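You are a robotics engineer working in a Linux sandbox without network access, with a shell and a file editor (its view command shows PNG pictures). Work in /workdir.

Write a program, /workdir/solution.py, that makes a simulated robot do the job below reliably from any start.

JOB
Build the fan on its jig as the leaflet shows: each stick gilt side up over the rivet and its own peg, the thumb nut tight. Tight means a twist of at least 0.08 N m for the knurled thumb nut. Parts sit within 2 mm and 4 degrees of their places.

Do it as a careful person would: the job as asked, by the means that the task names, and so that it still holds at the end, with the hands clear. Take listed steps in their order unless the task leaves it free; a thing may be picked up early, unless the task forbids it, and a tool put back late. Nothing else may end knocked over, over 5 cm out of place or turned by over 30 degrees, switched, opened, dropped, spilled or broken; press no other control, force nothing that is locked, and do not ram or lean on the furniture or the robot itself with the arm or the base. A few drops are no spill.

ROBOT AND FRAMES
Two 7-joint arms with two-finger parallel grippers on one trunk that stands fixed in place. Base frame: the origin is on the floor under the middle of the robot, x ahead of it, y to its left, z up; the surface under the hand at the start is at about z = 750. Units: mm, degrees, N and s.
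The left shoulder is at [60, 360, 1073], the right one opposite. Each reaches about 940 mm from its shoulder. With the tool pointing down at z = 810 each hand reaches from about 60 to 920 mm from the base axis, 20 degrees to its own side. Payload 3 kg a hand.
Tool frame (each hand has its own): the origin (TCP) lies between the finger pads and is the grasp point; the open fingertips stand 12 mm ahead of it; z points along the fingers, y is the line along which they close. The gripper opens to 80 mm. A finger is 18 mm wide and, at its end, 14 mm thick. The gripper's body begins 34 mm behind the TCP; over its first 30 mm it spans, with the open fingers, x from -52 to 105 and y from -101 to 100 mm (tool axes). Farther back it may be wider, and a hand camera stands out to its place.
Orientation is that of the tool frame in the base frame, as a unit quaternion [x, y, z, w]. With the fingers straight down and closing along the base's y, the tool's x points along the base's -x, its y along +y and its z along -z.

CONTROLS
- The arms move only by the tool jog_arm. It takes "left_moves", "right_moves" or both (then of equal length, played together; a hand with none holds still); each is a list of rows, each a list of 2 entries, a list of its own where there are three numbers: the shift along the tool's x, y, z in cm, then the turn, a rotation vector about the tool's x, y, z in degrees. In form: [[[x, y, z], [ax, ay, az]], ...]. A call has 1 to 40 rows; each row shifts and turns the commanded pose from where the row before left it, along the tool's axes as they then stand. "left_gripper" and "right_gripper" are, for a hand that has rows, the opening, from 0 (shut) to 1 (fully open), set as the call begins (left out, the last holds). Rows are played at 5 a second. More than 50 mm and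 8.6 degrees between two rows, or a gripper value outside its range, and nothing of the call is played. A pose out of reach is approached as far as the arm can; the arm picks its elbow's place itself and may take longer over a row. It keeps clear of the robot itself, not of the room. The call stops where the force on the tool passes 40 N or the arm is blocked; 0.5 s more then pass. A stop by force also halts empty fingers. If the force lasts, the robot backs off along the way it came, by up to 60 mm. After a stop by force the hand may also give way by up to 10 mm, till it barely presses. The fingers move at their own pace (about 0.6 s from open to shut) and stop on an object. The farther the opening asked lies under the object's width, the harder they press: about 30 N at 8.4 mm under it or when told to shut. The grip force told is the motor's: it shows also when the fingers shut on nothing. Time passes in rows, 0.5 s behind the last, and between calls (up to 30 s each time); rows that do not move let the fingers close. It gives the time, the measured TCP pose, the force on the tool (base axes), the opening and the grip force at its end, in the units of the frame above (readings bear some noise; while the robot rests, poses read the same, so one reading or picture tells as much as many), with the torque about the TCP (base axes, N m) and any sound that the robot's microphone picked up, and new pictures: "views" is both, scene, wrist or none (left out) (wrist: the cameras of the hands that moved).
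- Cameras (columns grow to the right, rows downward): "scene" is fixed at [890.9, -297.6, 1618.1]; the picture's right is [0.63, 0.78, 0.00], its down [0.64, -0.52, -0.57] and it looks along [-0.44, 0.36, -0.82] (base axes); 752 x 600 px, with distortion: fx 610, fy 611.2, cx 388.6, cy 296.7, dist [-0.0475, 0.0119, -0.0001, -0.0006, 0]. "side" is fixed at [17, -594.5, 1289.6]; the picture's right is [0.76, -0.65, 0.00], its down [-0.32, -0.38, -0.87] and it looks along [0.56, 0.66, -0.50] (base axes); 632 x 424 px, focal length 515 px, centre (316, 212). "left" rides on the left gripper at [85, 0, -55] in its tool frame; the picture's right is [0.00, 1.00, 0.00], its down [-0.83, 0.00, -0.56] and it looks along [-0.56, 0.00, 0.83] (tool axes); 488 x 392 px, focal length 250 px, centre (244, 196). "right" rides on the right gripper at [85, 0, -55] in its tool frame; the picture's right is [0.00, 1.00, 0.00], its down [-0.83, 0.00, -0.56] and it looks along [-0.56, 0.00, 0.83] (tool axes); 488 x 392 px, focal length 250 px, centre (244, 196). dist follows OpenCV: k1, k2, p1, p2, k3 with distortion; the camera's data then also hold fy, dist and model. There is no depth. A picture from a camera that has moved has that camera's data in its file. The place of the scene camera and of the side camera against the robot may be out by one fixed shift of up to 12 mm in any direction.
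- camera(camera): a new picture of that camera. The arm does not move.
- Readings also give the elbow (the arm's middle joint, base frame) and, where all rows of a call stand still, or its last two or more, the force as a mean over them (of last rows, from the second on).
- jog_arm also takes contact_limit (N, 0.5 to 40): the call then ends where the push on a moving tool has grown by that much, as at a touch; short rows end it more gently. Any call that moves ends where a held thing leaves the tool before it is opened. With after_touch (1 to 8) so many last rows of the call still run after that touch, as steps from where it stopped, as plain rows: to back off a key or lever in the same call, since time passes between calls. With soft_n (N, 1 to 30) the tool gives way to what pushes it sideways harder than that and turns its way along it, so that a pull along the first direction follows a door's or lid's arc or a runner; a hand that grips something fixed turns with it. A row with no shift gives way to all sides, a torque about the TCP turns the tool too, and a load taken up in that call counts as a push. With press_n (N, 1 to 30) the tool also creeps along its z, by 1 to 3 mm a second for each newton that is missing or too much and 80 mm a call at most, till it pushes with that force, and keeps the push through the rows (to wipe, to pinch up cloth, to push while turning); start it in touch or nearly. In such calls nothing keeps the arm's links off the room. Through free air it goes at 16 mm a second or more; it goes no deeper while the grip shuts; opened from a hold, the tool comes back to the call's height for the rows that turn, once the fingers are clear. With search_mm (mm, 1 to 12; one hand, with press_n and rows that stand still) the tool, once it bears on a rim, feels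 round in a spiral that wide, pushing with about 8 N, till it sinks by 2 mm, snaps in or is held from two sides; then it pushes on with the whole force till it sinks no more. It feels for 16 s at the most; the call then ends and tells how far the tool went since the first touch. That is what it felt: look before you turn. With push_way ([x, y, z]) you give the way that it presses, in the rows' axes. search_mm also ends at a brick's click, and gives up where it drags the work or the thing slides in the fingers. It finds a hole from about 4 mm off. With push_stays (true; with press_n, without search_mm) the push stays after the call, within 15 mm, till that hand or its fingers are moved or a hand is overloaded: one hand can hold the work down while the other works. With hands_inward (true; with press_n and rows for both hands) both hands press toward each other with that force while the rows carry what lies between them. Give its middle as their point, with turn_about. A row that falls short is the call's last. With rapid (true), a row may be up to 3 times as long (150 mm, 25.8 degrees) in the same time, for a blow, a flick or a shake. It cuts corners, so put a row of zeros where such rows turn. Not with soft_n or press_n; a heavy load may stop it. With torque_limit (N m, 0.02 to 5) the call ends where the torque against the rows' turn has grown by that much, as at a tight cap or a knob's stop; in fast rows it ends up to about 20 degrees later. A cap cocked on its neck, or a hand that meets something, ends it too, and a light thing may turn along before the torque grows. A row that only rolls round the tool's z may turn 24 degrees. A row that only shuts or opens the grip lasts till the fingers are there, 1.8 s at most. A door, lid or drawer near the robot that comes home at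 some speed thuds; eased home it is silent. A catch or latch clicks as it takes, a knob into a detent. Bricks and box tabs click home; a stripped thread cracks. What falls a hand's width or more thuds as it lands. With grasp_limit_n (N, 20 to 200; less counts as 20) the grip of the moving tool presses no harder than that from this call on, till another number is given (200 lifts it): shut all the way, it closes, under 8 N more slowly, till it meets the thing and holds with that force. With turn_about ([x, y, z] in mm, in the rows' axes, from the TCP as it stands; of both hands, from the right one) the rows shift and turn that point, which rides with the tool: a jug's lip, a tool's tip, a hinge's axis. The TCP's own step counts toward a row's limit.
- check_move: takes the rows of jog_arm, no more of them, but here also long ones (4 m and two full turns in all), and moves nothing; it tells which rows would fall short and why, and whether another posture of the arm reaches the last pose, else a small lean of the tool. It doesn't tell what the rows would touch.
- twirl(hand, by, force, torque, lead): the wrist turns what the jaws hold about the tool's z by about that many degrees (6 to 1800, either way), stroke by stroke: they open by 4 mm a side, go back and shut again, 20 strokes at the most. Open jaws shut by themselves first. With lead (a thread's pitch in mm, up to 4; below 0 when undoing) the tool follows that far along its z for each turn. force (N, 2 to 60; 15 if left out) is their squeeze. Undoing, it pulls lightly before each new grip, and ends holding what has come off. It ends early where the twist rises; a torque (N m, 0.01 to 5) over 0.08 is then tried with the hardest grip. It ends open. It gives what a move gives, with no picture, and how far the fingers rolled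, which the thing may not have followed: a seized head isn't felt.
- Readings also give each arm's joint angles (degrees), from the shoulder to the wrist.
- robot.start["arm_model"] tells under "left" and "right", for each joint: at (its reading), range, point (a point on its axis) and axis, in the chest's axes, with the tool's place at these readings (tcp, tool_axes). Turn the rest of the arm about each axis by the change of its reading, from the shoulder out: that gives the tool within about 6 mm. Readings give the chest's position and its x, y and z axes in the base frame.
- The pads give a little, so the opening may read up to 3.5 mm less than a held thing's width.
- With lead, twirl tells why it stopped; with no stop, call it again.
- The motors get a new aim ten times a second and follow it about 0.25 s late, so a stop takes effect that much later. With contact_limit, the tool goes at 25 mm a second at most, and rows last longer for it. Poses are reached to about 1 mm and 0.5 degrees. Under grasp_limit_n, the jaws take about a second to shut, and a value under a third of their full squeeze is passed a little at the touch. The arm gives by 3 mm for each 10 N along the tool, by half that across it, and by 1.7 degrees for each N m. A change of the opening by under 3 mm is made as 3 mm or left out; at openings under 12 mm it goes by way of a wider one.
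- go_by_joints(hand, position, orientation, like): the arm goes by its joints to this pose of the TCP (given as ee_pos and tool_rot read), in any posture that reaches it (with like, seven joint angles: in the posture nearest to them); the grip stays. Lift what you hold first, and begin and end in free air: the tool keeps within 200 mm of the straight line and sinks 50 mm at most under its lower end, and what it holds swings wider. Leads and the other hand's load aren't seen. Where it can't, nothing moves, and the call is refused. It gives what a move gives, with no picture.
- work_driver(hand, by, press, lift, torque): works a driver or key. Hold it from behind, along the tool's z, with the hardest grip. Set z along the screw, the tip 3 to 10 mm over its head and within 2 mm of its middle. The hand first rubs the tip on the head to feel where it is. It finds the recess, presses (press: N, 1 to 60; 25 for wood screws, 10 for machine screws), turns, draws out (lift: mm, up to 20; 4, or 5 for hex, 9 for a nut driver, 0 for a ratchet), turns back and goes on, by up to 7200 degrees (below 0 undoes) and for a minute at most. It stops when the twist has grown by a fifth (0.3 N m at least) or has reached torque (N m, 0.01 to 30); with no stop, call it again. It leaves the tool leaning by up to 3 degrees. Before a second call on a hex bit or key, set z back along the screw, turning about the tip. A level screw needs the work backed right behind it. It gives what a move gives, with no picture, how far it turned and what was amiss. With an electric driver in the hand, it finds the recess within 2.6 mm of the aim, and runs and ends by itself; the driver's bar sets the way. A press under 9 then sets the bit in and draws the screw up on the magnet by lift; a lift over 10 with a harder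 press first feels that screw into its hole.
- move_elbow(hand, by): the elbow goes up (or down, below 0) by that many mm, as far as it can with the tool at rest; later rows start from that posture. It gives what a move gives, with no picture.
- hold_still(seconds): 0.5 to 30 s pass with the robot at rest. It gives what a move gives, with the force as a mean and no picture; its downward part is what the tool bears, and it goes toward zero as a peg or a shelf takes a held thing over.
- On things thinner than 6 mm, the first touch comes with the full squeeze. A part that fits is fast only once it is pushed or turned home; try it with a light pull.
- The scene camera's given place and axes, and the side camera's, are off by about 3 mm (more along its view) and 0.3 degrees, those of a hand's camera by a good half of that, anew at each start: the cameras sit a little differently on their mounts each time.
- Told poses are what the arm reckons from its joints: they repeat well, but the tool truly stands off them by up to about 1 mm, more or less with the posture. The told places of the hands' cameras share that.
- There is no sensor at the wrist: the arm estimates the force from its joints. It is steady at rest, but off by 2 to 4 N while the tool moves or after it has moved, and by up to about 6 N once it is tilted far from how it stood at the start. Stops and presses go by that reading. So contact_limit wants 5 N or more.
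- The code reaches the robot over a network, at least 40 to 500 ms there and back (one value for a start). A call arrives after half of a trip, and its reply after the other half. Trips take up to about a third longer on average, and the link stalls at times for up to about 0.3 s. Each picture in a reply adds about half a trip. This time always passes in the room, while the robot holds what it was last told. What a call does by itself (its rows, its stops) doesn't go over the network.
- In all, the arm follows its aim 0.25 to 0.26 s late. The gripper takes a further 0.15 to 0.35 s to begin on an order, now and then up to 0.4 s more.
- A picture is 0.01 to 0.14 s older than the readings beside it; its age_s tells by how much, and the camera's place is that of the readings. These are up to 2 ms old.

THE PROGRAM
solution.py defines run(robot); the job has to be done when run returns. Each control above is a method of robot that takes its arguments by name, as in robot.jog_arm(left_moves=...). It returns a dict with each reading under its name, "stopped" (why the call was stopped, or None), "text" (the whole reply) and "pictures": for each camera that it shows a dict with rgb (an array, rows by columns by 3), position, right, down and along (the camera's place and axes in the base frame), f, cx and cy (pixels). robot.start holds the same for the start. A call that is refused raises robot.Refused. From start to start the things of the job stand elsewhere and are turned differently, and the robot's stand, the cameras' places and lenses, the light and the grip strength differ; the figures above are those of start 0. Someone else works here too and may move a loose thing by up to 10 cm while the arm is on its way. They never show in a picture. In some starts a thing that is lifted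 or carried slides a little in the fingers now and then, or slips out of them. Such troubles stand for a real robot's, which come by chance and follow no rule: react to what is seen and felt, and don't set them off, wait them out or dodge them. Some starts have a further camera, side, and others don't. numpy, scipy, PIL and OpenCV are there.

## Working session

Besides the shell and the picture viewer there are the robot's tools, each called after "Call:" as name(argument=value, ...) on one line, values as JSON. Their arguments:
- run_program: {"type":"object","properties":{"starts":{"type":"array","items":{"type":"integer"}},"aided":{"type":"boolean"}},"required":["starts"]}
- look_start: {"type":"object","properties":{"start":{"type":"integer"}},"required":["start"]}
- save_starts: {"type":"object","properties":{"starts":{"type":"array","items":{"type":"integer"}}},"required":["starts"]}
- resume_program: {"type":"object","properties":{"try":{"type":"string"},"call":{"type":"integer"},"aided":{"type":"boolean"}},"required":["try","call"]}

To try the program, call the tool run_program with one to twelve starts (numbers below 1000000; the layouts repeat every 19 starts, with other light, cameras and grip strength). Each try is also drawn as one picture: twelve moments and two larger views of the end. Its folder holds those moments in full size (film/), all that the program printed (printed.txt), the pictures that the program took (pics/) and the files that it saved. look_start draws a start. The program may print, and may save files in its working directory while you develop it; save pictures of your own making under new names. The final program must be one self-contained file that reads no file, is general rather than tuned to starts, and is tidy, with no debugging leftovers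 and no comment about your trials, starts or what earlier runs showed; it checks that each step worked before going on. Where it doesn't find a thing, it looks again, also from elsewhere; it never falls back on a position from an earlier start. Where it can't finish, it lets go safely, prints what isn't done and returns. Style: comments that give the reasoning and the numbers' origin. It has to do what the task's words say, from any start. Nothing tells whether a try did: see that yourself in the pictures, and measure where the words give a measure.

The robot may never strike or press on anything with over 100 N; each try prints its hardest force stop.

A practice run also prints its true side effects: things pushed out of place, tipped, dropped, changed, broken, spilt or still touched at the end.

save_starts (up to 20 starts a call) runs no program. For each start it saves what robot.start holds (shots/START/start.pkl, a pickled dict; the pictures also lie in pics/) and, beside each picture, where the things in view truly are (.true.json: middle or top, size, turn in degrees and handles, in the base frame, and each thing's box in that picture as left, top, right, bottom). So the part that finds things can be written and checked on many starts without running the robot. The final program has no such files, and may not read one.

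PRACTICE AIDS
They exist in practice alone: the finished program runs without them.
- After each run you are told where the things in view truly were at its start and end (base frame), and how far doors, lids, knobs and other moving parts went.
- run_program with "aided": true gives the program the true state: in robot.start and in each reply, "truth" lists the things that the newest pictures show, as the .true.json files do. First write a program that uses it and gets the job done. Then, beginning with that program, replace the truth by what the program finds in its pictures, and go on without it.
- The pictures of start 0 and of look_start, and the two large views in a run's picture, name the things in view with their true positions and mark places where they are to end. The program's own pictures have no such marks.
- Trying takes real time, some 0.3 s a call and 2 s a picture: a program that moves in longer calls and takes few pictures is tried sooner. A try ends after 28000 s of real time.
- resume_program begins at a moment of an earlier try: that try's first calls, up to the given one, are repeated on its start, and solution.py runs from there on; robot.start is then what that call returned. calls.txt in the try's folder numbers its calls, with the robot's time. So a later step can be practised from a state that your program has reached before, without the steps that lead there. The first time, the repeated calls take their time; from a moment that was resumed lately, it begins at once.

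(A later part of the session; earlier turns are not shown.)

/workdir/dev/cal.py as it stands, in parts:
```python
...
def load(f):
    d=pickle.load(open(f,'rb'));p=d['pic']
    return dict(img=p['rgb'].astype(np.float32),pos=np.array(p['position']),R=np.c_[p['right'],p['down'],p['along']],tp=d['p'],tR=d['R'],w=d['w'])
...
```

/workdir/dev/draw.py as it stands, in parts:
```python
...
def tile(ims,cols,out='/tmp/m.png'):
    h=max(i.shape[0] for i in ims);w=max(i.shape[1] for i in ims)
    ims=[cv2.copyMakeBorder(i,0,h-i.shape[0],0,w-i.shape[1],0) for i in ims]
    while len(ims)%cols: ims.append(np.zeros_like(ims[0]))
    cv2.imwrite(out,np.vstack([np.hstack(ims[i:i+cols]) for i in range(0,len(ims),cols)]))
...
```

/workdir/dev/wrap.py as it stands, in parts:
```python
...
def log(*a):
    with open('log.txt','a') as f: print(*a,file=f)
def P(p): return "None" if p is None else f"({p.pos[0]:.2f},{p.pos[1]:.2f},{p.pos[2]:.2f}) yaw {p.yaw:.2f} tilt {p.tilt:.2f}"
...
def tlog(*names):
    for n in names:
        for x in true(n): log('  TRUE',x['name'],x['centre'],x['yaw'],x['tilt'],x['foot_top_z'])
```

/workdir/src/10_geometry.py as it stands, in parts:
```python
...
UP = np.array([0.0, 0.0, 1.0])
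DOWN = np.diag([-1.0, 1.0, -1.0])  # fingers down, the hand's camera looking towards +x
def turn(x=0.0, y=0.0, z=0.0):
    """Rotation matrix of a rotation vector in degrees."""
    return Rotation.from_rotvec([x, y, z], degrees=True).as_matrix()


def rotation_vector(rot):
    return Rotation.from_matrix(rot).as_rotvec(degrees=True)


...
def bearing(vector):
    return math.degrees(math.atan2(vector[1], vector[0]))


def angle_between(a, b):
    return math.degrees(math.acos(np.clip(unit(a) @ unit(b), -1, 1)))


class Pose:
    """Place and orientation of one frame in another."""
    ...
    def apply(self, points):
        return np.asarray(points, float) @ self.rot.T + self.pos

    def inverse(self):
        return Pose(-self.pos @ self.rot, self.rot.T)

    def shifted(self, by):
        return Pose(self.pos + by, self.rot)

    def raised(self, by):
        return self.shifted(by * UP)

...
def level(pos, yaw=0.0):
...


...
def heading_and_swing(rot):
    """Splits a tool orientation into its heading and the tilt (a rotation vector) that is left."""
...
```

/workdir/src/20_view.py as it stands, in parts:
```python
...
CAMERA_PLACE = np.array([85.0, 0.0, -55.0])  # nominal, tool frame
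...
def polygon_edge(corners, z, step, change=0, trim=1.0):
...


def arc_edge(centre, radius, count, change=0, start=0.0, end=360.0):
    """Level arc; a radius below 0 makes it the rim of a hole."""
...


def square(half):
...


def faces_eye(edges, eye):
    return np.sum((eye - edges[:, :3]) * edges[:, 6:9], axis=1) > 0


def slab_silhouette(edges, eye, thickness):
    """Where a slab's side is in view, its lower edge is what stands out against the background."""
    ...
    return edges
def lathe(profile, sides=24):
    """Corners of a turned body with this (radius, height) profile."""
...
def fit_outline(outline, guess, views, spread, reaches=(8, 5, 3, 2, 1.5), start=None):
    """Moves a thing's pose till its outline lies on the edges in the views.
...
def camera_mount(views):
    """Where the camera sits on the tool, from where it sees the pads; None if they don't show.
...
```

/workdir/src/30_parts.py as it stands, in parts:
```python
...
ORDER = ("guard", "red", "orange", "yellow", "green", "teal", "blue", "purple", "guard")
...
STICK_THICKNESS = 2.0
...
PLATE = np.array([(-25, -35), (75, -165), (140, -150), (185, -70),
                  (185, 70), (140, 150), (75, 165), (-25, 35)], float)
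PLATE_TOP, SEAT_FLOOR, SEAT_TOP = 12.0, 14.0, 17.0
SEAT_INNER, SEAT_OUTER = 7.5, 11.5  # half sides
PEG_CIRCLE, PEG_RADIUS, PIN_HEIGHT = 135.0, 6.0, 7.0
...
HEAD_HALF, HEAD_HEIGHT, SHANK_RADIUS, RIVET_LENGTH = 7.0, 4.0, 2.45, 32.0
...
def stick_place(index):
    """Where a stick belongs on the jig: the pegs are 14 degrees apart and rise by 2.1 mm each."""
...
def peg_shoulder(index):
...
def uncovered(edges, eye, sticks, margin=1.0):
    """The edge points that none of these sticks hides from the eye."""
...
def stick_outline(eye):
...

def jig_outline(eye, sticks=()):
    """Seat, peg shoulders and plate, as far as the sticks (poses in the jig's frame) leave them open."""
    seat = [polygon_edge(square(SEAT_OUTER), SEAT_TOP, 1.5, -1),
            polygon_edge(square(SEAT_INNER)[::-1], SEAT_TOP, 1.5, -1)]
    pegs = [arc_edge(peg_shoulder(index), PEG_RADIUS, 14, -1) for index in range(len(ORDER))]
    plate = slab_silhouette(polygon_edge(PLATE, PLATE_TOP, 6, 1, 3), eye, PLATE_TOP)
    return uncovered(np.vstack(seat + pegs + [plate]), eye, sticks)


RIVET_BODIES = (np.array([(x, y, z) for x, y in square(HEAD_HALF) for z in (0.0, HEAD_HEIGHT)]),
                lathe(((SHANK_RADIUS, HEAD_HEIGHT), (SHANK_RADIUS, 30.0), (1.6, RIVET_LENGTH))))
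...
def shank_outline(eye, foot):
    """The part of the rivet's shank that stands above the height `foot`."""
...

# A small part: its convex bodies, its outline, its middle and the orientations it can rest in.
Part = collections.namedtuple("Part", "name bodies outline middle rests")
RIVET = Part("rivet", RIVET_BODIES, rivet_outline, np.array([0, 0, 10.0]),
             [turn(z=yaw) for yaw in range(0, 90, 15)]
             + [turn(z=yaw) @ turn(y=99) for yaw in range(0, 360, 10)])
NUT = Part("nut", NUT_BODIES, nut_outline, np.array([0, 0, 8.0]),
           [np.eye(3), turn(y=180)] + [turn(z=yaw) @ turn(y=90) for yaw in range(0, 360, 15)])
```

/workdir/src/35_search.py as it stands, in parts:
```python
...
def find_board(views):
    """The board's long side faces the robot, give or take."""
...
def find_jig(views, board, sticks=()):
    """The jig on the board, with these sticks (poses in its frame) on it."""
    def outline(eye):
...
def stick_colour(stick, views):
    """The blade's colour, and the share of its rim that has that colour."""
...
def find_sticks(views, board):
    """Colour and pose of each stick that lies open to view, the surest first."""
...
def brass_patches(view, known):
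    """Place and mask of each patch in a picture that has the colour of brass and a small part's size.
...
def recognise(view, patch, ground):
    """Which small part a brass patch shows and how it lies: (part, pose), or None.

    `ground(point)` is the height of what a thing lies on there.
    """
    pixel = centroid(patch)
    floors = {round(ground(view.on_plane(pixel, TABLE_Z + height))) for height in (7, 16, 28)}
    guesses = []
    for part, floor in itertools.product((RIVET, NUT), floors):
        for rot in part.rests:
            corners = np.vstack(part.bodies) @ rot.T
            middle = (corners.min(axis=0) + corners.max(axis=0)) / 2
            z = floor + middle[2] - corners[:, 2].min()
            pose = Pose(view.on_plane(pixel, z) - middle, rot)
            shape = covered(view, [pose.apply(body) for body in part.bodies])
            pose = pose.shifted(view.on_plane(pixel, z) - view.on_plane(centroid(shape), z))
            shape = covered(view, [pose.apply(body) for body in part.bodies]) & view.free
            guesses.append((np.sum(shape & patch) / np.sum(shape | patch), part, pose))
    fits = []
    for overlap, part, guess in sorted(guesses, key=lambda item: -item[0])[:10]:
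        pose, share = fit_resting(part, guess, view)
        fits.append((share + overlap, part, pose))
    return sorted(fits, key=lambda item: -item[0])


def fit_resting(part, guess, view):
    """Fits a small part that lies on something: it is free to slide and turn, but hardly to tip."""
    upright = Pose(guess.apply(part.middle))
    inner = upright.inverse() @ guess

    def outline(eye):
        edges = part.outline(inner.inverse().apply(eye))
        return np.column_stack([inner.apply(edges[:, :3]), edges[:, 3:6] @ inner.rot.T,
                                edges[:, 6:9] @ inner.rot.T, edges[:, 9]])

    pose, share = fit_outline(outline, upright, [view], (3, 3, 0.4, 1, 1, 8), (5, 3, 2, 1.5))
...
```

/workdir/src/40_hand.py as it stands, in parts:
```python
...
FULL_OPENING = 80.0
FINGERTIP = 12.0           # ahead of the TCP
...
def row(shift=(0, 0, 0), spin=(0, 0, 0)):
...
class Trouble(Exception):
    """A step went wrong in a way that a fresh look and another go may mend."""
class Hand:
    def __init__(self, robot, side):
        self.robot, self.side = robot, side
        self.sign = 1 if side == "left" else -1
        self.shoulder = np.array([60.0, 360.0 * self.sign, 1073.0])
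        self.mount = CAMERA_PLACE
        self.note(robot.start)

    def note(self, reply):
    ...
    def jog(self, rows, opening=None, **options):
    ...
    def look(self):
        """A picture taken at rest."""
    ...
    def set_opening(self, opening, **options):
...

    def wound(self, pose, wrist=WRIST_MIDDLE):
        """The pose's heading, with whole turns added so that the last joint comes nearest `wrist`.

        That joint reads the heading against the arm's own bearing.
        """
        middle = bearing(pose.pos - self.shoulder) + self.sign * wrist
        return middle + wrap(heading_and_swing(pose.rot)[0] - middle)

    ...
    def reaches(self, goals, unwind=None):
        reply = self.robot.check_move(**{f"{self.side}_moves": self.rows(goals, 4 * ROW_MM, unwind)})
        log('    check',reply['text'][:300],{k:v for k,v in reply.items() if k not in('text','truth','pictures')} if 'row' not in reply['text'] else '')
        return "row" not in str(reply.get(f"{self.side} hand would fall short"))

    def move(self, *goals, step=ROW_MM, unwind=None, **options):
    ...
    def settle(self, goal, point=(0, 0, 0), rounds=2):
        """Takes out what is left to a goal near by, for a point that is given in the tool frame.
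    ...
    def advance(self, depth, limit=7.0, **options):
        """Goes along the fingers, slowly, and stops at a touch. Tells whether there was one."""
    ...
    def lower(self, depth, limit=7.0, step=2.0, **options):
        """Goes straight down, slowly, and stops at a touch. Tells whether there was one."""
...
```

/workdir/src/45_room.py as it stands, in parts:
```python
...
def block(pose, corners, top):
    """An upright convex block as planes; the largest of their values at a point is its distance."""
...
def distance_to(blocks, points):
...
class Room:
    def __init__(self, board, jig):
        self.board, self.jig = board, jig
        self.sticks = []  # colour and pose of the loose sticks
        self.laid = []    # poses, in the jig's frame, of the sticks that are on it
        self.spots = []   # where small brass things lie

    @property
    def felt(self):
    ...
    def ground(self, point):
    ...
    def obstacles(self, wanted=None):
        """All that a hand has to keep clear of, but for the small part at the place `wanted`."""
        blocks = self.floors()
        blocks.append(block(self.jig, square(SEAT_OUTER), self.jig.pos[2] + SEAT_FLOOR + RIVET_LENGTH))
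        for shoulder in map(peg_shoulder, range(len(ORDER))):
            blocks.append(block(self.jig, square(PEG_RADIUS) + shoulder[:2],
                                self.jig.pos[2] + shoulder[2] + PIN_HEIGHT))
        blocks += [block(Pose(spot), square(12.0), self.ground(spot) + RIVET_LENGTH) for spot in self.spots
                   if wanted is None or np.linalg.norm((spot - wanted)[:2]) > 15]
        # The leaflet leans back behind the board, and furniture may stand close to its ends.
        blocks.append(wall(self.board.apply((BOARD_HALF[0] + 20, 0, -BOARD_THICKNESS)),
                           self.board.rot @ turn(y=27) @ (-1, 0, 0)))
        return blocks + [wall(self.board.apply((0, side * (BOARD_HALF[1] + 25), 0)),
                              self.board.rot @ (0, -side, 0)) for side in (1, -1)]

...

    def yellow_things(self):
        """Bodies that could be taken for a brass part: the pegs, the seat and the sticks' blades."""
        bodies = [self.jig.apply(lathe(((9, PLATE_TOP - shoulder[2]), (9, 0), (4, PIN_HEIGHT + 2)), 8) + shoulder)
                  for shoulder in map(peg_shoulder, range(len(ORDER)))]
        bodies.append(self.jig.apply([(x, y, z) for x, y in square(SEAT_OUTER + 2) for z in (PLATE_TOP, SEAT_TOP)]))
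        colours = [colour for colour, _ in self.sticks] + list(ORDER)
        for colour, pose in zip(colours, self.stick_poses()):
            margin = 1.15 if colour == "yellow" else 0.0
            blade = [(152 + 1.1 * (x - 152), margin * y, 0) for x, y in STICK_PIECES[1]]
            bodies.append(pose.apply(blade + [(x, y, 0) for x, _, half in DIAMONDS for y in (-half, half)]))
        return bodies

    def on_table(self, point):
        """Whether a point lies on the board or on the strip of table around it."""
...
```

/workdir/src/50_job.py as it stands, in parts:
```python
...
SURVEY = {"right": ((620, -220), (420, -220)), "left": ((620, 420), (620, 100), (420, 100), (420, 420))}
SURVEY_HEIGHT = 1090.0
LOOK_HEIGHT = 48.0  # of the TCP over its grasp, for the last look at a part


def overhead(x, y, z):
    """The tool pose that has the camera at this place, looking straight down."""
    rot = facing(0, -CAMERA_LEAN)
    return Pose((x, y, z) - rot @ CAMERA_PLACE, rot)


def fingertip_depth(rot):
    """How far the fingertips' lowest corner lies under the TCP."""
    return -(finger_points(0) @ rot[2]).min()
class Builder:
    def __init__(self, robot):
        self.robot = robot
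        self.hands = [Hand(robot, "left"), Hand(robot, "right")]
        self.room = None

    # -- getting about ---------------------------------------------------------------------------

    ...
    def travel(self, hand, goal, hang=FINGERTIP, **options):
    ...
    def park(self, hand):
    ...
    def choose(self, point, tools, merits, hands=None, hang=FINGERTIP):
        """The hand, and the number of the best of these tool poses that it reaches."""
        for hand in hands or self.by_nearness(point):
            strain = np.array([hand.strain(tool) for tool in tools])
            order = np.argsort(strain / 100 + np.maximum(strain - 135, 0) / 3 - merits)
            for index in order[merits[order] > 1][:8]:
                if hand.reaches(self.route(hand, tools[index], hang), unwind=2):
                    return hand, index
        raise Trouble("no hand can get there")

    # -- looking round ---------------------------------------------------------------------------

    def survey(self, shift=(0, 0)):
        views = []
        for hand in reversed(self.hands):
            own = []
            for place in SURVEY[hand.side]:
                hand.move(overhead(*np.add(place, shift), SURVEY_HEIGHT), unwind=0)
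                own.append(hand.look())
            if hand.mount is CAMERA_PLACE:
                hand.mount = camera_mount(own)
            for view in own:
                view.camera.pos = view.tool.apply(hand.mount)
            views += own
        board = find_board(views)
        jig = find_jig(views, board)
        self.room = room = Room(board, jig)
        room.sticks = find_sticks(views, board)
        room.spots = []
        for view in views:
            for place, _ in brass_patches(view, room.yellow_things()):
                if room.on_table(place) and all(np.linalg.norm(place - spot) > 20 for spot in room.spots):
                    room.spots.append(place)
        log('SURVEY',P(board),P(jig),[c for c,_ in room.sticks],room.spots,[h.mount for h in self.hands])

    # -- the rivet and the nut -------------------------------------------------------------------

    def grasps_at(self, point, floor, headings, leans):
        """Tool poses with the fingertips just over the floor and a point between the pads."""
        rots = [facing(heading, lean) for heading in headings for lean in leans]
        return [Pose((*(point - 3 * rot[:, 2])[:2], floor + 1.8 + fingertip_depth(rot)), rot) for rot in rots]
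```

View /tmp/m.png

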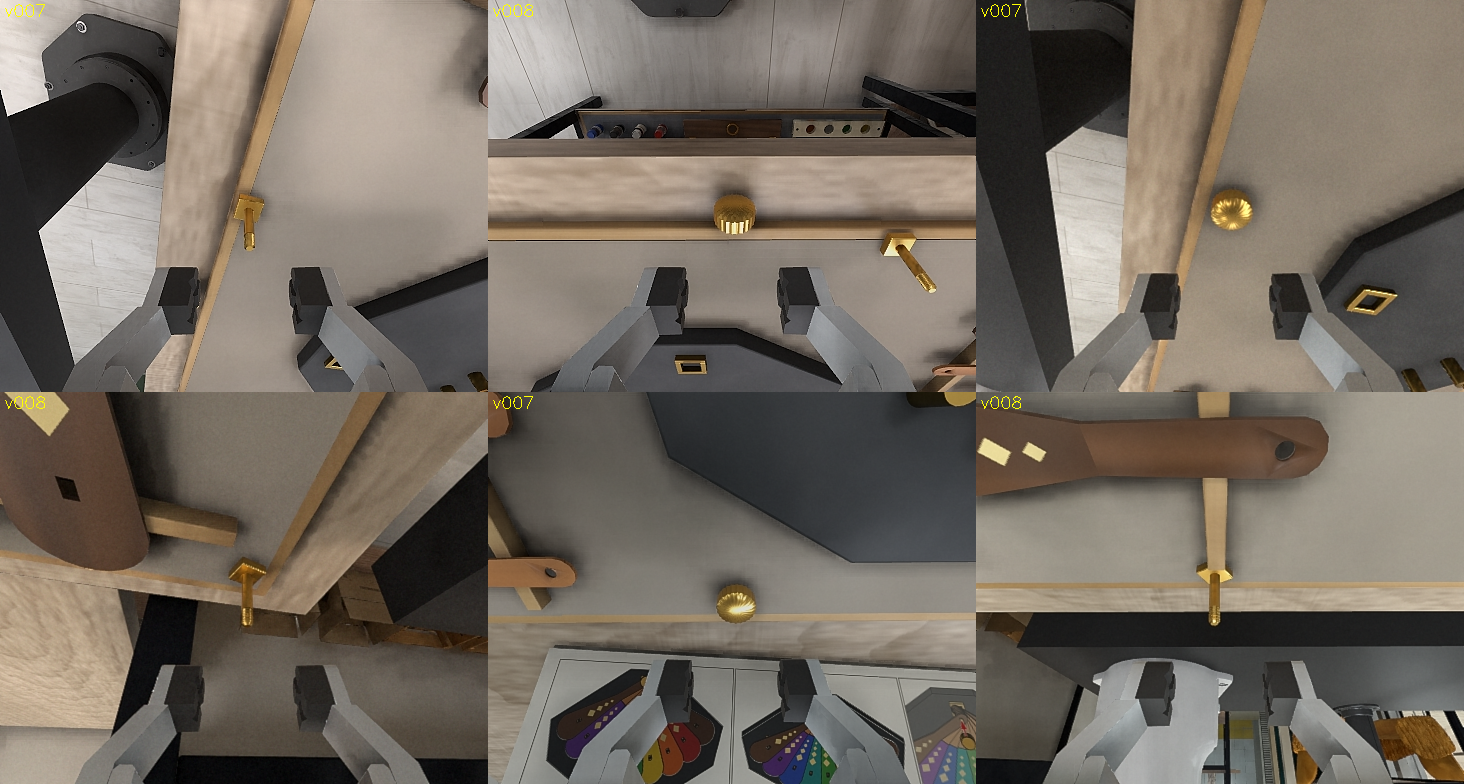

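```bash
cd /workdir; python3 - <<'EOF'
s=open('src/30_parts.py').read()
s=s.replace('''# A small part: its convex bodies, its outline, its middle and the orientations it can rest in.
Part = collections.namedtuple("Part", "name bodies outline middle rests")
RIVET = Part("rivet", RIVET_BODIES, rivet_outline, np.array([0, 0, 10.0]),''','''# A small part: its convex bodies and outline, the point to hold it by when it isn't upright, the
# height of the TCP over its foot when it is, and the orientations that it can rest in.
Part = collections.namedtuple("Part", "name bodies outline middle grip_height rests")
RIVET = Part("rivet", RIVET_BODIES, rivet_outline, np.array([0, 0, 2.0]), 28.0,''').replace("np.array([0, 0, 8.0]),","np.array([0, 0, 8.0]), 14.0,")
a=s.index('def jig_outline'); b=s.index('RIVET_BODIES = ')
s=s[:a]+'''JIG_TOPS = np.vstack([polygon_edge(square(SEAT_OUTER), SEAT_TOP, 1.5, -1),
                      polygon_edge(square(SEAT_INNER)[::-1], SEAT_TOP, 1.5, -1)]
                     + [arc_edge(peg_shoulder(index), PEG_RADIUS, 14, -1) for index in range(len(ORDER))])
PLATE_RIM = polygon_edge(PLATE, PLATE_TOP, 6, 1, 3)


def jig_outline(eye, laid=(), held=()):
    """Seat, pegs, plate and the sticks laid on them, as far as other sticks leave them open to view.

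    The sticks are given as poses in the jig's frame.
    """
    parts = [JIG_TOPS, slab_silhouette(PLATE_RIM, eye, PLATE_TOP)]
    parts += [placed(stick_outline(stick.inverse().apply(eye))[::2], stick) for stick in laid]
    return np.vstack([uncovered(edges, eye, [*laid[max(index - 1, 0):], *held])
                      for index, edges in enumerate(parts)])


'''+s[b:]
open('src/30_parts.py','w').write(s)
s=open('src/20_view.py').read()
s=s.replace('''def faces_eye(''','''def placed(edges, pose):
    return np.column_stack([pose.apply(edges[:, :3]), edges[:, 3:6] @ pose.rot.T,
                            edges[:, 6:9] @ pose.rot.T, edges[:, 9]])


def faces_eye(''')
open('src/20_view.py','w').write(s)
s=open('src/35_search.py').read()
a=s.index('    fits = []\n    for overlap'); 
s=s[:a]+'''    fits = []
    for overlap, part, guess in sorted(guesses, key=lambda item: -item[0])[:10]:
        pose, share = fit_resting(part, guess, view)
        fits.append((share + overlap, part, pose))
    score, part, pose = max(fits, key=lambda item: item[0])
    log('  recognise',[(round(s,2),p.name,round(q.tilt)) for s,p,q in sorted(fits,key=lambda i:-i[0])[:5]])
    return (part, pose) if score > 1.25 else None


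def fit_resting(part, guess, view):
    """Fits a small part that lies on something: it is free to slide and turn, but hardly to tip."""
    upright = Pose(guess.apply(part.middle))
    inner = upright.inverse() @ guess
    pose, share = fit_outline(lambda eye: placed(part.outline(inner.inverse().apply(eye)), inner),
                              upright, [view], (3, 3, 0.4, 1, 1, 8), (5, 3, 2, 1.5))
    return pose @ inner, share
'''
open('src/35_search.py','w').write(s)
s=open('src/45_room.py').read()
s=s.replace("        self.spots = []   # where small brass things lie\n","        self.smalls = {}  # poses of the rivet and the nut, by name, while they lie loose\n")
s=s.replace('''but for the small part at the place `wanted`."""''','''but for the small part that is `wanted`."""''')
s=s.replace('''        blocks += [block(Pose(spot), square(12.0), self.ground(spot) + RIVET_LENGTH) for spot in self.spots
                   if wanted is None or np.linalg.norm((spot - wanted)[:2]) > 15]
''','''        for part in (RIVET, NUT):
            if part is not wanted and part.name in self.smalls:
                corners = self.smalls[part.name].apply(np.vstack(part.bodies))
                low, high = corners.min(axis=0), corners.max(axis=0)
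                blocks.append(block(Pose((low + high) / 2), square(0.5) * (high - low)[:2], high[2]))
''')
open('src/45_room.py','w').write(s)
s=open('src/40_hand.py').read()
s=s.replace('''        log('    check',reply['text'][:300],{k:v for k,v in reply.items() if k not in('text','truth','pictures')} if 'row' not in reply['text'] else '')
        return "row" not in str(reply.get(f"{self.side} hand would fall short"))''','''        if 'short' in reply['text']: log('    check',reply['text'][:300])
        return f"{self.side} hand would fall short" not in reply''')
open('src/40_hand.py','w').write(s)

s=open('src/50_job.py').read()
a=s.index('    # -- looking round')
s=s[:a]+'''    # -- looking round ---------------------------------------------------------------------------

    def survey(self, shift=(0, 0)):
        """Finds everything afresh from above, then has a close look at each small brass thing."""
        views = []
        for hand in reversed(self.hands):
            own = []
            for place in SURVEY[hand.side]:
                hand.move(overhead(*np.add(place, shift), SURVEY_HEIGHT), unwind=0, opening=FULL_OPENING)
                own.append(hand.look())
            if hand.mount is CAMERA_PLACE:
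                hand.mount = camera_mount(own)
            for view in own:
                view.camera.pos = view.tool.apply(hand.mount)
            views += own
        laid = [stick_place(index) for index in range(self.count)]
        board = find_board(views)
        jig = board and find_jig(views, board, laid)
        if not jig:
            raise Trouble("the board or the jig is not to be seen")
        self.room = room = Room(board, jig)
        room.laid = laid
        room.sticks = [(colour, pose) for colour, pose in find_sticks(views, board)
                       if not any(name == colour and pose.gap(jig @ place)[0] < 10
                                  for name, place in zip(ORDER, laid))]
        spots = []
        for view in views:
            for place, _ in brass_patches(view, room.yellow_things(self.rivet_in)):
                if room.on_table(place) and all(np.linalg.norm(place - spot) > 20 for spot in spots):
                    spots.append(place)
        log('SURVEY',P(board),P(jig),[c for c,_ in room.sticks],spots,[h.mount for h in self.hands])
        for spot in spots:
            if len(room.smalls) < 2 - self.rivet_in and all(np.linalg.norm(pose.pos - spot) > 25
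                                                           for pose in room.smalls.values()):
                self.inspect(spot)

    def inspect(self, spot):
        """Looks at a place from close by and notes the small parts that lie there."""
        room = self.room
        point = (*spot[:2], room.ground(spot) + NUT.grip_height + LOOK_HEIGHT)
        tools = [Pose(point - 25 * np.sin(np.radians(lean)) * turn(z=heading)[:, 0], facing(heading, lean))
                 for heading in range(0, 360, 15) for lean in (0, 20)]
        hand, index = self.choose(spot, tools, room.clearance(tools, SMALL_OPENING) - np.tile((0, 5), 24))
        self.travel(hand, tools[index], opening=SMALL_OPENING)
        view = hand.look()
        for place, patch in brass_patches(view, room.yellow_things(self.rivet_in)):
            if room.on_table(place) and np.linalg.norm(place - spot) < 30:
                found = recognise(view, patch, room.ground)
                if found:
                    room.smalls[found[0].name] = found[1]
                    log('FOUND',found[0].name,P(found[1])); tlog(found[0].name)

    def check_jig(self, view, held=None):
        """Takes the jig's place from a close view, which a held stick may partly hide."""
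        room = self.room
        cover = [room.jig.inverse() @ view.tool @ held] if held else []
        jig, share = fit_outline(lambda eye: jig_outline(eye, room.laid, cover), room.jig, [view],
                                 (3, 3, 1.0, 0.1, 0.1, 1))
        log('  jig',P(jig),round(share,2))
        if share < 0.5:
            raise Trouble("the jig is not where it was")
        room.jig = level(jig.pos, jig.yaw)

    def check_rivet(self, views):
        """The pose of the rivet in its seat, where it has half a millimetre of play."""
        foot = max(HEAD_HEIGHT, stick_place(self.count).pos[2] - SEAT_FLOOR - STICK_THICKNESS) + 0.5
        seat = self.room.jig.raised(SEAT_FLOOR)
        rivet, share = fit_outline(lambda eye: shank_outline(eye, foot), seat, views,
                                   (0.7, 0.7, 0.05, 0.05, 0.05, 0.05), (3, 2, 1.5))
        log('  rivet',(seat.inverse()@rivet).pos,round(share,2))
        if share < 0.4:
            raise Trouble("the rivet does not stand in its seat")
        return rivet

    # -- the rivet and the nut -------------------------------------------------------------------

    def grasp_at(self, part, pose, rot, offset=0.0):
        """The tool pose that holds a small part low down, `offset` along the pads from their middle."""
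        floor = pose.apply(np.vstack(part.bodies))[:, 2].min()
        if pose.tilt < 30:
            point, height = pose.apply((0, 0, part.grip_height)), part.grip_height - FINGERTIP
        else:
            point, height = pose.apply(part.middle) - 3 * rot[:, 2], 1.5
        return Pose((*(point + offset * rot[:, 0])[:2], floor + height + fingertip_depth(rot)), rot)

    def pick_small(self, part, grasps, merits):
        """Takes a small part by the best of these grasps. Returns the hand and the part's pose in it."""
        room, pose = self.room, self.room.smalls[part.name]
        clearance = room.clearance(grasps, SMALL_OPENING, part)
        hand, index = self.choose(pose.pos, grasps, np.where(clearance > 1.5, clearance + merits, 0))
        log('PICK',part.name,hand.side,P(grasps[index]),heading_and_swing(grasps[index].rot),clearance[index])
        self.travel(hand, grasps[index].raised(LOOK_HEIGHT), opening=SMALL_OPENING)
        seen, share = fit_resting(part, pose, hand.look())
        log('  seen',P(seen),round(share,2)); tlog(part.name)
        if share < 0.5:
            raise Trouble(f"the {part.name} is not where it was")
        grasp = grasps[index].shifted((seen.apply(part.middle) - pose.apply(part.middle)) * (1, 1, 0))
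        hand.move(grasp.raised(16))
        hand.settle(grasp.raised(16), rounds=1)
        hand.lower(hand.pose.pos[2] - grasp.pos[2])
        if hand.pose.pos[2] > grasp.pos[2] + 4:
            raise Trouble(f"the fingers met something beside the {part.name}")
        hand.set_opening(0)
        held = hand.pose.inverse() @ seen
        held.pos[1] -= held.apply(part.middle)[1]  # the pads have centred it
        del room.smalls[part.name]
        hand.load = part, held
        hand.move(hand.pose.raised(15), step=8)
        hand.check_grip()
        return hand, held

    def put_small(self, hand, lean):
        """Sets the small part in a hand down on open felt, with the hand at this lean.

        The place leaves room to take the part again at the steepest leans, along the way its axis lies.
        """
        room, (part, held) = self.room, hand.load
        across = 90 if abs(held.rot[1, 2]) > 0.7 else 0
        places = room.board.apply([(x, y, 0) for x in range(-150, 151, 25) for y in range(-200, 201, 25)])
        others = room.obstacles()[2:]
        places = places[distance_to(others, places) > 35]
        tools, room_left = [], []
        for heading in range(0, 360, 30):
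            rot = facing(heading + across, lean)
            lowest = max(fingertip_depth(rot), -(held.apply(np.vstack(part.bodies)) @ rot[2]).min())
            offset = (rot @ held.apply(part.middle)) * (1, 1, 0) - (lowest + 0.5) * UP
            puts = [Pose(place - offset, rot) for place in places]
            steep = [[Pose(place + (2 + fingertip_depth(rot)) * UP, rot) for place in places]
                     for rot in (facing(heading, extreme) for extreme in STEEPEST)]
            tools += puts
            room_left.append(np.min([room.clearance(poses, SMALL_OPENING)
                                     for poses in ([put.raised(1.5) for put in puts], *steep)], axis=0))
        ways = np.array([tool.gap(hand.pose)[0] for tool in tools])
        _, index = self.choose(None, tools, np.concatenate(room_left) - ways / 200, [hand], RIVET_LENGTH)
        log('PUT',part.name,P(tools[index]),heading_and_swing(tools[index].rot),np.concatenate(room_left)[index])
        self.travel(hand, tools[index].raised(12), RIVET_LENGTH)
        hand.check_grip()
        hand.lower(12)
        spot = (hand.pose @ held).apply(part.middle)
        hand.release(SMALL_OPENING)
        return spot

    def fetch_small(self, part):
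        """Takes a small part upright, with the fingers straight down and on its axis.

        One that lies on its side or upside down is first turned up, a quarter turn at a time, by
        taking it at one steepest lean and setting it down at the other. One that is hemmed in is first
        moved to open felt.
        """
        for _ in range(6):
            if part.name not in self.room.smalls:
                raise Trouble(f"the {part.name} is not to be seen")
            pose = self.room.smalls[part.name]
            axis, lying = pose.rot[:, 2], 30 < pose.tilt < 150
            if lying:
                skews = [(side + skew, -abs(skew) / 4) for side in (0, 180) for skew in (-12, -6, 0, 6, 12)]
                headings = [(bearing(axis) + skew, merit) for skew, merit in skews]
            else:
                headings = [(heading, 0) for heading in range(0, 360, 10)]
            options = []  # merit, orientation, offset
            for heading, merit in headings:
                options += [(merit - abs(offset) / 4, facing(heading, lean), offset)
                            for lean in (-20, 0, 20) for offset in (-4, 0, 4)]
                if pose.tilt < 30:
                    options.append((100, facing(heading), 0))
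                for lean, other in (STEEPEST, STEEPEST[::-1]):
                    turned = facing(heading, other) @ facing(heading, lean).T @ axis
                    if angle_between(turned, UP) < pose.tilt - 60:
                        options.append((100 + merit, facing(heading, lean), 0))
            if lying and part is NUT:
                options += [(-2, facing(bearing(axis) + side), 0) for side in (90, -90)]
            grasps = [self.grasp_at(part, pose, rot, offset) for _, rot, offset in options]
            hand, held = self.pick_small(part, grasps, np.array([option[0] for option in options]))
            lean = -heading_and_swing(hand.pose.rot)[1][1]
            if pose.tilt < 30 and abs(lean) < 5 and abs(held.pos[0]) < 2.5:
                return hand, held
            if not -30 < lean < 25:
                lean = STEEPEST[int(lean < 0)]
            self.inspect(self.put_small(hand, lean))
        raise Trouble(f"the {part.name} does not stand up")

    def check_small(self, hand, view):
        """Where the rivet or the nut sits in the fingers."""
        hand.check_grip()
        part, held = hand.load
        pose, share = fit_outline(part.outline, view.tool @ held, [view], (1.5, 1, 0.7, 0.5, 1, 4), (6, 4, 2, 1.5))
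        log('  held',P(held),'->',P(view.tool.inverse()@pose),round(share,2))
        hand.load = part, view.tool.inverse() @ pose
        if share < 0.5 or pose.tilt > 5:
            raise Trouble(f"the {part.name} has slid in the fingers")
        return hand.load[1]

    def seat_rivet(self):
        hand, held = self.fetch_small(RIVET)

        def over_seat(quarter):
            seat = self.room.jig @ level((0, 0, SEAT_FLOOR), 90 * quarter)
            rot = facing(heading_and_swing(seat.rot @ held.rot.T)[0])
            return Pose(seat.pos - rot @ held.pos, rot)

        tools = [over_seat(quarter).raised(35) for quarter in range(4)]
        _, quarter = self.choose(None, tools, np.full(4, 10.0), [hand], RIVET_LENGTH)
        for dither in SEARCH[:5]:
            self.travel(hand, over_seat(quarter).raised(35), RIVET_LENGTH)
            view = hand.look()
            held = self.check_small(hand, view)
            self.check_jig(view)
            goal = over_seat(quarter) @ Pose((*dither, 0))
            hand.move(goal.raised(7))
            hand.settle(goal.raised(7), held.pos)
            hand.advance(9)
            log('  seat',(goal.inverse()@hand.pose).pos,hand.stopped is not None)
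            # On the seat's rim it would stand 3 mm higher; a touch backs the hand off by up to 1 mm.
            if hand.pose.pos[2] < goal.pos[2] + 2.0:
                break
        else:
            raise Trouble("the rivet does not go into its seat")
        rivet = hand.pose @ held
        hand.release(SMALL_OPENING)
        view = hand.look()
        self.check_jig(view)
        seat = self.room.jig @ level((0, 0, SEAT_FLOOR), 90 * quarter)
        rivet, share = fit_outline(lambda eye: shank_outline(eye, HEAD_HEIGHT), seat, [view], (1, 1, 1, 3, 3, 0.1))
        log('RIVET',P(seat.inverse()@rivet),round(share,2)); tlog('rivet')
        if share < 0.5 or rivet.tilt > 4:
            raise Trouble("the rivet does not stand in its seat")
        self.rivet_in = True

    # -- the sticks ------------------------------------------------------------------------------

    def fetch_stick(self, colour):
        """Takes a stick of this colour by its shank. Returns the hand."""
        room = self.room
        place = room.jig @ stick_place(self.count)
        choice = [entry for entry in room.sticks if entry[0] == colour]
        if not choice:
            raise Trouble(f"no {colour} stick is to be seen")
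        entry = min(choice, key=lambda entry: entry[1].gap(place)[1])
        stick = entry[1]
        stick = level(stick.apply(STICK_GRIP.pos), stick.yaw) @ Pose(-STICK_GRIP.pos) if stick.tilt < 3 else stick
        hand, _ = self.choose(stick.pos, [stick @ STICK_GRIP], np.array([10.0]))
        self.travel(hand, (stick @ STICK_GRIP).raised(LOOK_HEIGHT), opening=STICK_OPENING)
        view = hand.look()
        seen, share = fit_outline(stick_outline, stick, [view], (4, 4, 1.5, 0.5, 0.5, 2))
        log('STICK',colour,hand.side,P(seen),round(share,2))
        if share < 0.65 or stick_colour(seen, [view])[0] != colour:
            raise Trouble(f"the {colour} stick is not where it was")
        grasp = seen @ STICK_GRIP
        if seen.tilt < 2:
            grasp.rot = facing(seen.yaw)
        hand.move(grasp.raised(12))
        hand.lower(hand.pose.pos[2] - grasp.pos[2], step=3)
        if hand.pose.pos[2] > grasp.pos[2] + 3:
            raise Trouble(f"the fingers met something beside the {colour} stick")
        hand.set_opening(0)
        room.sticks.remove(entry)
        hand.load = colour, hand.pose.inverse() @ seen
        hand.move(hand.pose.raised(10), step=5)
        hand.check_grip()
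        return hand

    def check_stick(self, hand, view):
        """Where a stick sits in the fingers. It turns between the pads easily, so that is tried too."""
        hand.check_grip()
        colour, held = hand.load
        fits = []
        for pitch in (0, 4, -4, 9, -9):
            guess = view.tool @ held @ Pose(STICK_GRIP.pos * (1, 1, 0), turn(y=pitch)) @ Pose(-STICK_GRIP.pos * (1, 1, 0))
            fits.append(fit_outline(stick_outline, guess, [view], (2, 2, 2, 2, 2, 2)))
            if fits[-1][1] > 0.88:
                break
        pose, share = max(fits, key=lambda fit: fit[1])
        hand.load = colour, view.tool.inverse() @ pose
        log('  held',hand.load[1].pos,rotation_vector(DOWN@hand.load[1].rot),round(share,2))
        if share < 0.65:
            raise Trouble(f"the {colour} stick has slid in the fingers")
        return hand.load[1]

    def lay_stick(self):
        room, index = self.room, self.count
        hand = self.fetch_stick(ORDER[index])
        held = hand.load[1]
        top = SEAT_FLOOR + RIVET_LENGTH

        def hover(ahead):
            place = room.jig @ level((0, 0, top + 10), stick_place(index).yaw)
            return place @ Pose((ahead, 0, 0)) @ held.inverse()

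        self.travel(hand, hover(38))
        views = [hand.look()]
        held = self.check_stick(hand, views[0])
        hand.move(hover(14))
        views.append(hand.look())
        held = self.check_stick(hand, views[1])
        self.check_jig(views[1], held)
        for v in views: self.check_rivet([v])
        rivet = self.check_rivet(views)
        yaw = bearing(room.jig.apply(peg_shoulder(index)) - rivet.pos)
        seat = room.jig.pos[2] + stick_place(index).pos[2]
        ledge = rivet.pos[2] + LEDGE + STICK_THICKNESS
        correction = np.zeros(3)
        for attempt, dither in enumerate(SEARCH):
            if abs(rotation_vector(DOWN @ held.rot)[1]) > 14:
                raise Trouble("the stick has turned too far in the fingers")
            target = level((*rivet.pos[:2], ledge), yaw)
            goal = target @ Pose(correction + (*dither, 0)) @ held.inverse()
            start = goal @ Pose((0, 0, -(RIVET_LENGTH - LEDGE + 3)))
            hand.move(start)
            hand.settle(start, held.pos)
            gap = max(0.0, FINGERTIP - held.apply((STICK_GRIP.pos[0], 0, -STICK_THICKNESS))[2]) + 0.3
            hand.advance((hand.pose @ held).pos[2] - max(ledge - 3.2, seat + gap), 6)
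            view, before = hand.look(), held
            held = self.check_stick(hand, view)
            pitch = rotation_vector(before.rot.T @ held.rot)[1]
            now=view.tool@held; r2,s2=fit_outline(lambda e:shank_outline(e,now.pos[2]-rivet.pos[2]+.5),rivet,[view],(.7,.7,.05,.05,.05,.05),(3,2,1.5))
            log('TRIAL',index,attempt,view.n,'aimed',(target.inverse()@view.tool@before).pos,'now',(target.inverse()@now).pos,'rivet',(target.inverse()@r2).pos[:2],round(s2,2),'pitch',round(pitch,2),'yaw',round((target.inverse()@now).yaw,2))
            if abs(pitch) < 0.8:
                break
            hand.jog([row((0, 0, -4))] * 4)
        else:
            raise Trouble("the stick does not go over the rivet")
        depth = (hand.pose @ held).pos[2] - seat - gap
        if depth > 0.5:
            hand.lower(depth, 6)
        hand.release(26)
        view = hand.look()
        place = room.jig @ stick_place(index)
        seen, share = fit_outline(stick_outline, place, [view], (2, 2, 2, 2, 2, 2))
        off = place.inverse() @ seen
        log('LAID',index,P(off),round(off.apply((135,0,0))[2],2),round(share,2)); tlog(ORDER[index])
        if share < 0.65 or np.linalg.norm(off.pos) > 2.0 or np.linalg.norm(off.apply((PEG_CIRCLE, 0, 0)) - (PEG_CIRCLE, 0, 0)) > 3.0:
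            raise Trouble("the stick does not lie in its place")
        room.laid.append(stick_place(index))
        self.count += 1

    # -- the nut ---------------------------------------------------------------------------------

    def screw_nut(self):
        hand, held = self.fetch_small(NUT)
        room = self.room
        tip = room.jig.apply((0, 0, SEAT_FLOOR + RIVET_LENGTH))
        tools = [Pose(tip + (NUT.grip_height + 8) * UP, facing(heading)) for heading in range(0, 360, 30)]
        _, index = self.choose(None, tools, np.full(len(tools), 10.0), [hand], NUT.grip_height)
        views = []
        for ahead in (80, 50):
            self.travel(hand, tools[index] @ Pose((-ahead, 0, 0)), NUT.grip_height)
            views.append(hand.look())
        held = self.check_small(hand, views[1])
        self.check_jig(views[1])
        rivet = self.check_rivet(views)
        rot = tools[index].rot
        goal = Pose(rivet.apply((0, 0, RIVET_LENGTH)) - rot @ held.pos, rot)
        hand.move(goal.raised(3))
        hand.settle(goal.raised(3), held.pos)
        hand.advance(8, 6)
        log('NUT on',(goal.inverse()@hand.pose).pos,hand.stopped is not None)
        hand.load = None
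        for _ in range(6):
            hand.note(self.robot.twirl(hand=hand.side, by=720, lead=THREAD_PITCH, torque=TIGHTENING))
            log('  twirl',hand.reply.get('fingers rolled'),hand.stopped)
            if hand.stopped:
                break
            final = room.jig.apply((0, 0, stick_place(len(ORDER) - 1).pos[2] + NUT.grip_height + 1))
            hand.move(Pose(final, facing(heading_and_swing(hand.pose.rot)[0])), step=2)
        hand.release(SMALL_OPENING + 6)
        view = hand.look()
        place = room.jig.raised(stick_place(len(ORDER) - 1).pos[2])
        nut, share = fit_outline(nut_outline, place, [view], (0.5, 0.5, 4, 1, 1, 0.1))
        log('NUT',P(place.inverse()@nut),round(share,2)); tlog('nut')
        self.nut_tight = True

    # -- the whole -------------------------------------------------------------------------------

    def build(self):
        self.survey()
        while not self.nut_tight:
            if not self.rivet_in:
                self.seat_rivet()
            elif self.count < len(ORDER):
                self.lay_stick()
            else:
                self.screw_nut()
        for hand in self.hands:
            self.park(hand)


def run(robot):
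    Builder(robot).build()
'''
s=s.replace('''        self.room = None
''','''        self.room = None
        self.rivet_in, self.count, self.nut_tight = False, 0, False  # count: sticks laid
''')
s=s.replace('''for the last look at a part
''','''for the last look at a part
SMALL_OPENING, STICK_OPENING = 32.0, 34.0
# Leans at which the block behind the gripper, and the camera, come within 5 mm of the table.
STEEPEST = (-50.0, 31.0)
# The tool in a stick's frame. The fingertips stand out 1.7 mm under it, less than a stick's thickness.
STICK_GRIP = Pose((44, 0, FINGERTIP - STICK_THICKNESS - 1.7), DOWN)
LEDGE = 24.2  # height over the rivet's foot at which the thread ends on the thicker, plain shank
THREAD_PITCH, TIGHTENING = 0.8, 0.25  # mm, N m
# Offsets at which a fit with half a millimetre of play is tried.
SEARCH = ((0, 0), (-0.5, 0), (0.5, 0), (0, 0.5), (0, -0.5), (-0.9, 0), (0.9, 0))
''')
open('src/50_job.py','w').write(s)
s=open('src/40_hand.py').read()
s=s.replace('''        self.mount = CAMERA_PLACE
''','''        self.mount = CAMERA_PLACE
        self.load = None  # what the hand holds, and its pose in the tool frame
''')
s=s.replace('''    def wound(self''','''    def check_grip(self):
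        if self.opening < 2.0:
            self.load = None
            raise Trouble(f"the {self.side} hand has lost what it held")

    def release(self, opening):
        self.set_opening(opening)
        self.load = None
        self.move(self.pose.raised(40), step=15)

    def wound(self''')
open('src/40_hand.py','w').write(s)
s=open('src/45_room.py').read()
s=s.replace("def yellow_things(self):","def yellow_things(self, rivet_in):").replace('''        colours = [colour''','''        if rivet_in:
            bodies.append(self.jig.apply(lathe(((6, SEAT_FLOOR), (6, SEAT_FLOOR + RIVET_LENGTH + 3)), 8)))
        colours = [colour''')
open('src/45_room.py','w').write(s)
EOF
cat > dev/lg.sh <<'EOF'
#!/bin/bash
# usage: lg.sh RUN [grep pattern]
for d in /workdir/runs/$(printf %03d $1)_*; do echo "== $d"; tail -4 $d/printed.txt; grep -v "^    [lr] t=\|^  look v" $d/log.txt | grep -E "${2:-.}" | sed 's/np.float64//g' | cut -c1-${3:-230}; done
EOF
chmod +x dev/lg.sh; dev/build.sh
```

```text
(no output)
```

Call:
run_program(starts=[41], aided=true)

```text
start 41: the program crashed; ended at 123 s after 66 calls; force stops 0; side effects: fan stick0 is still touched; picture: runs/021_start41/film.png
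truly, at the start (base frame, mm): fan jig middle [493.0, 50.0, 780.0], turned -90.0 degrees; fan rivet middle [350.0, 96.0, 775.0], turned -46.0 degrees; fan guard stick middle [373.0, 347.0, 770.0], turned 90.0 degrees; red fan stick middle [538.0, -246.0, 770.0], turned -90.0 degrees; orange fan stick middle [503.0, 347.0, 770.0], turned 90.0 degrees; yellow fan stick middle [343.0, -246.0, 770.0], turned -90.0 degrees; green fan stick middle [603.0, -246.0, 770.0], turned -90.0 degrees; teal fan stick middle [438.0, 347.0, 770.0], turned 90.0 degrees; blue fan stick middle [408.0, -246.0, 770.0], turned -90.0 degrees; purple fan stick middle [568.0, 347.0, 770.0], turned 90.0 degrees; fan guard stick middle [473.0, -246.0, 770.0], turned -90.0 degrees; knurled thumb nut middle [321.0, 207.0, 766.0], turned 154.0 degrees; fan leaflet middle [782.0, 14.0, 883.0], turned -93.0 degrees; fan kit board middle [468.0, 50.0, 759.0], turned -90.0 degrees
truly, at the end (base frame, mm): fan jig middle [493.0, 50.0, 780.0], turned -90.0 degrees; fan rivet middle [413.0, 51.0, 789.0], turned 0.0 degrees; fan guard stick middle [458.0, 118.0, 807.0], turned 56.0 degrees; red fan stick middle [538.0, -246.0, 770.0], turned -90.0 degrees; orange fan stick middle [503.0, 347.0, 770.0], turned 90.0 degrees; yellow fan stick middle [343.0, -246.0, 770.0], turned -90.0 degrees; green fan stick middle [603.0, -246.0, 770.0], turned -90.0 degrees; teal fan stick middle [438.0, 347.0, 770.0], turned 90.0 degrees; blue fan stick middle [408.0, -246.0, 770.0], turned -90.0 degrees; purple fan stick middle [568.0, 347.0, 770.0], turned 90.0 degrees; fan guard stick middle [473.0, -246.0, 770.0], turned -90.0 degrees; knurled thumb nut middle [321.0, 207.0, 766.0], turned 154.0 degrees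; fan kit board middle [468.0, 50.0, 759.0], turned -90.0 degrees; fan leaflet middle [782.0, 14.0, 883.0], turned -93.0 degrees
Traceback (most recent call last):
  File "solution.py", line 1414, in run
    Builder(robot).build()
    ~~~~~~~~~~~~~~~~~~~~^^
  File "solution.py", line 1406, in build
    self.lay_stick()
    ~~~~~~~~~~~~~~^^
  File "solution.py", line 1330, in lay_stick
    raise Trouble("the stick has turned too far in the fingers")
<run_path>.Trouble: the stick has turned too far in the fingers
```

```bash
cd /workdir; dev/lg.sh 21
```

```text
== /workdir/runs/021_start41
    ~~~~~~~~~~~~~~^^
  File "solution.py", line 1330, in lay_stick
    raise Trouble("the stick has turned too far in the fingers")
<run_path>.Trouble: the stick has turned too far in the fingers
SURVEY (466.69,48.97,759.04) yaw -0.09 tilt 0.02 (412.04,49.19,761.18) yaw -0.10 tilt 0.08 ['red', 'yellow', 'blue', 'green', 'teal', 'purple', 'guard', 'guard', 'orange'] [array([349.79,  94.86, 765.5 ]), array([319.77, 206.4 , 7
  recognise [((1.78), 'rivet', 1), ((1.75), 'rivet', 1), ((1.75), 'rivet', 1), ((1.69), 'rivet', 1), ((1.57), 'rivet', 1)]
FOUND rivet (350.00,95.43,759.05) yaw 44.84 tilt 1.02
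  TRUE fan rivet [350.0, 96.0, 775.0] -46.0 0 [759.0, 791.0]
  recognise [((1.79), 'nut', 1), ((1.71), 'nut', 179), ((1.68), 'nut', 89), ((1.64), 'nut', 89), ((1.63), 'nut', 90)]
FOUND nut (321.26,207.37,758.69) yaw -2.22 tilt 1.05
  TRUE knurled thumb nut [321.0, 207.0, 766.0] 154.0 0 [759.0, 773.0]
PICK rivet left (349.81,95.89,786.89) yaw 90.00 tilt 180.00 (-90.0, array([ 0.,  0., -0.])) 20.0
  seen (350.05,95.62,759.13) yaw 45.17 tilt 1.39 0.97
  TRUE fan rivet [350.0, 96.0, 775.0] -46.0 0 [759.0, 791.0]
  held (-0.18,0.02,27.27) yaw 44.99 tilt 178.28 -> (-0.02,-0.09,27.09) yaw 45.92 tilt 177.98 0.97
  jig (412.90,49.97,760.46) yaw -0.17 tilt 0.09 0.97
  seat [-0.07 -0.    1.24] True
  jig (412.77,49.91,760.57) yaw -0.16 tilt 0.13 0.91
RIVET (-0.87,-0.26,-1.86) yaw -0.01 tilt 1.20 0.98
  TRUE fan rivet [413.0, 50.0, 789.0] 0.0 0 [773.0, 805.0]
STICK guard left (373.04,264.51,772.35) yaw 89.81 tilt 2.47 0.98
  held [44.09 -0.05  8.57] [2.45 0.04 0.07] 0.98
  held [44.19 -0.01  8.41] [2.54 0.11 0.04] 0.98
  jig (412.97,49.86,760.29) yaw -0.25 tilt 0.18 0.94
  rivet [0.42 0.57 0.  ] 0.86
  rivet [-0.62  0.6  -0.  ] 0.91
  rivet [0.43 0.55 0.01] 0.67
  held [44.01  0.19  5.5 ] [ 2.67  4.81 -0.36] 0.97
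TRIAL 0 0 15 aimed [-0.44 -0.1  -3.1 ] now [-0.26  0.21 -0.2 ] rivet [-0.91  0.78] 0.94 pitch 4.68 yaw -0.7
  held [43.59  0.24  2.57] [ 2.27  9.59 -0.5 ] 0.95
TRIAL 0 1 16 aimed [-0.2  -0.29 -2.98] now [-0.02 -0.1  -0.03] rivet [-0.8   0.58] 1.0 pitch 4.78 yaw -0.27
  held [43.08  0.21 -0.45] [ 2.04 14.35 -0.55] 0.93
TRIAL 0 2 17 aimed [ 0.45 -0.31 -2.96] now [ 0.45 -0.23  0.1 ] rivet [0.33 0.08] 0.94 pitch 4.76 yaw 0.14
```

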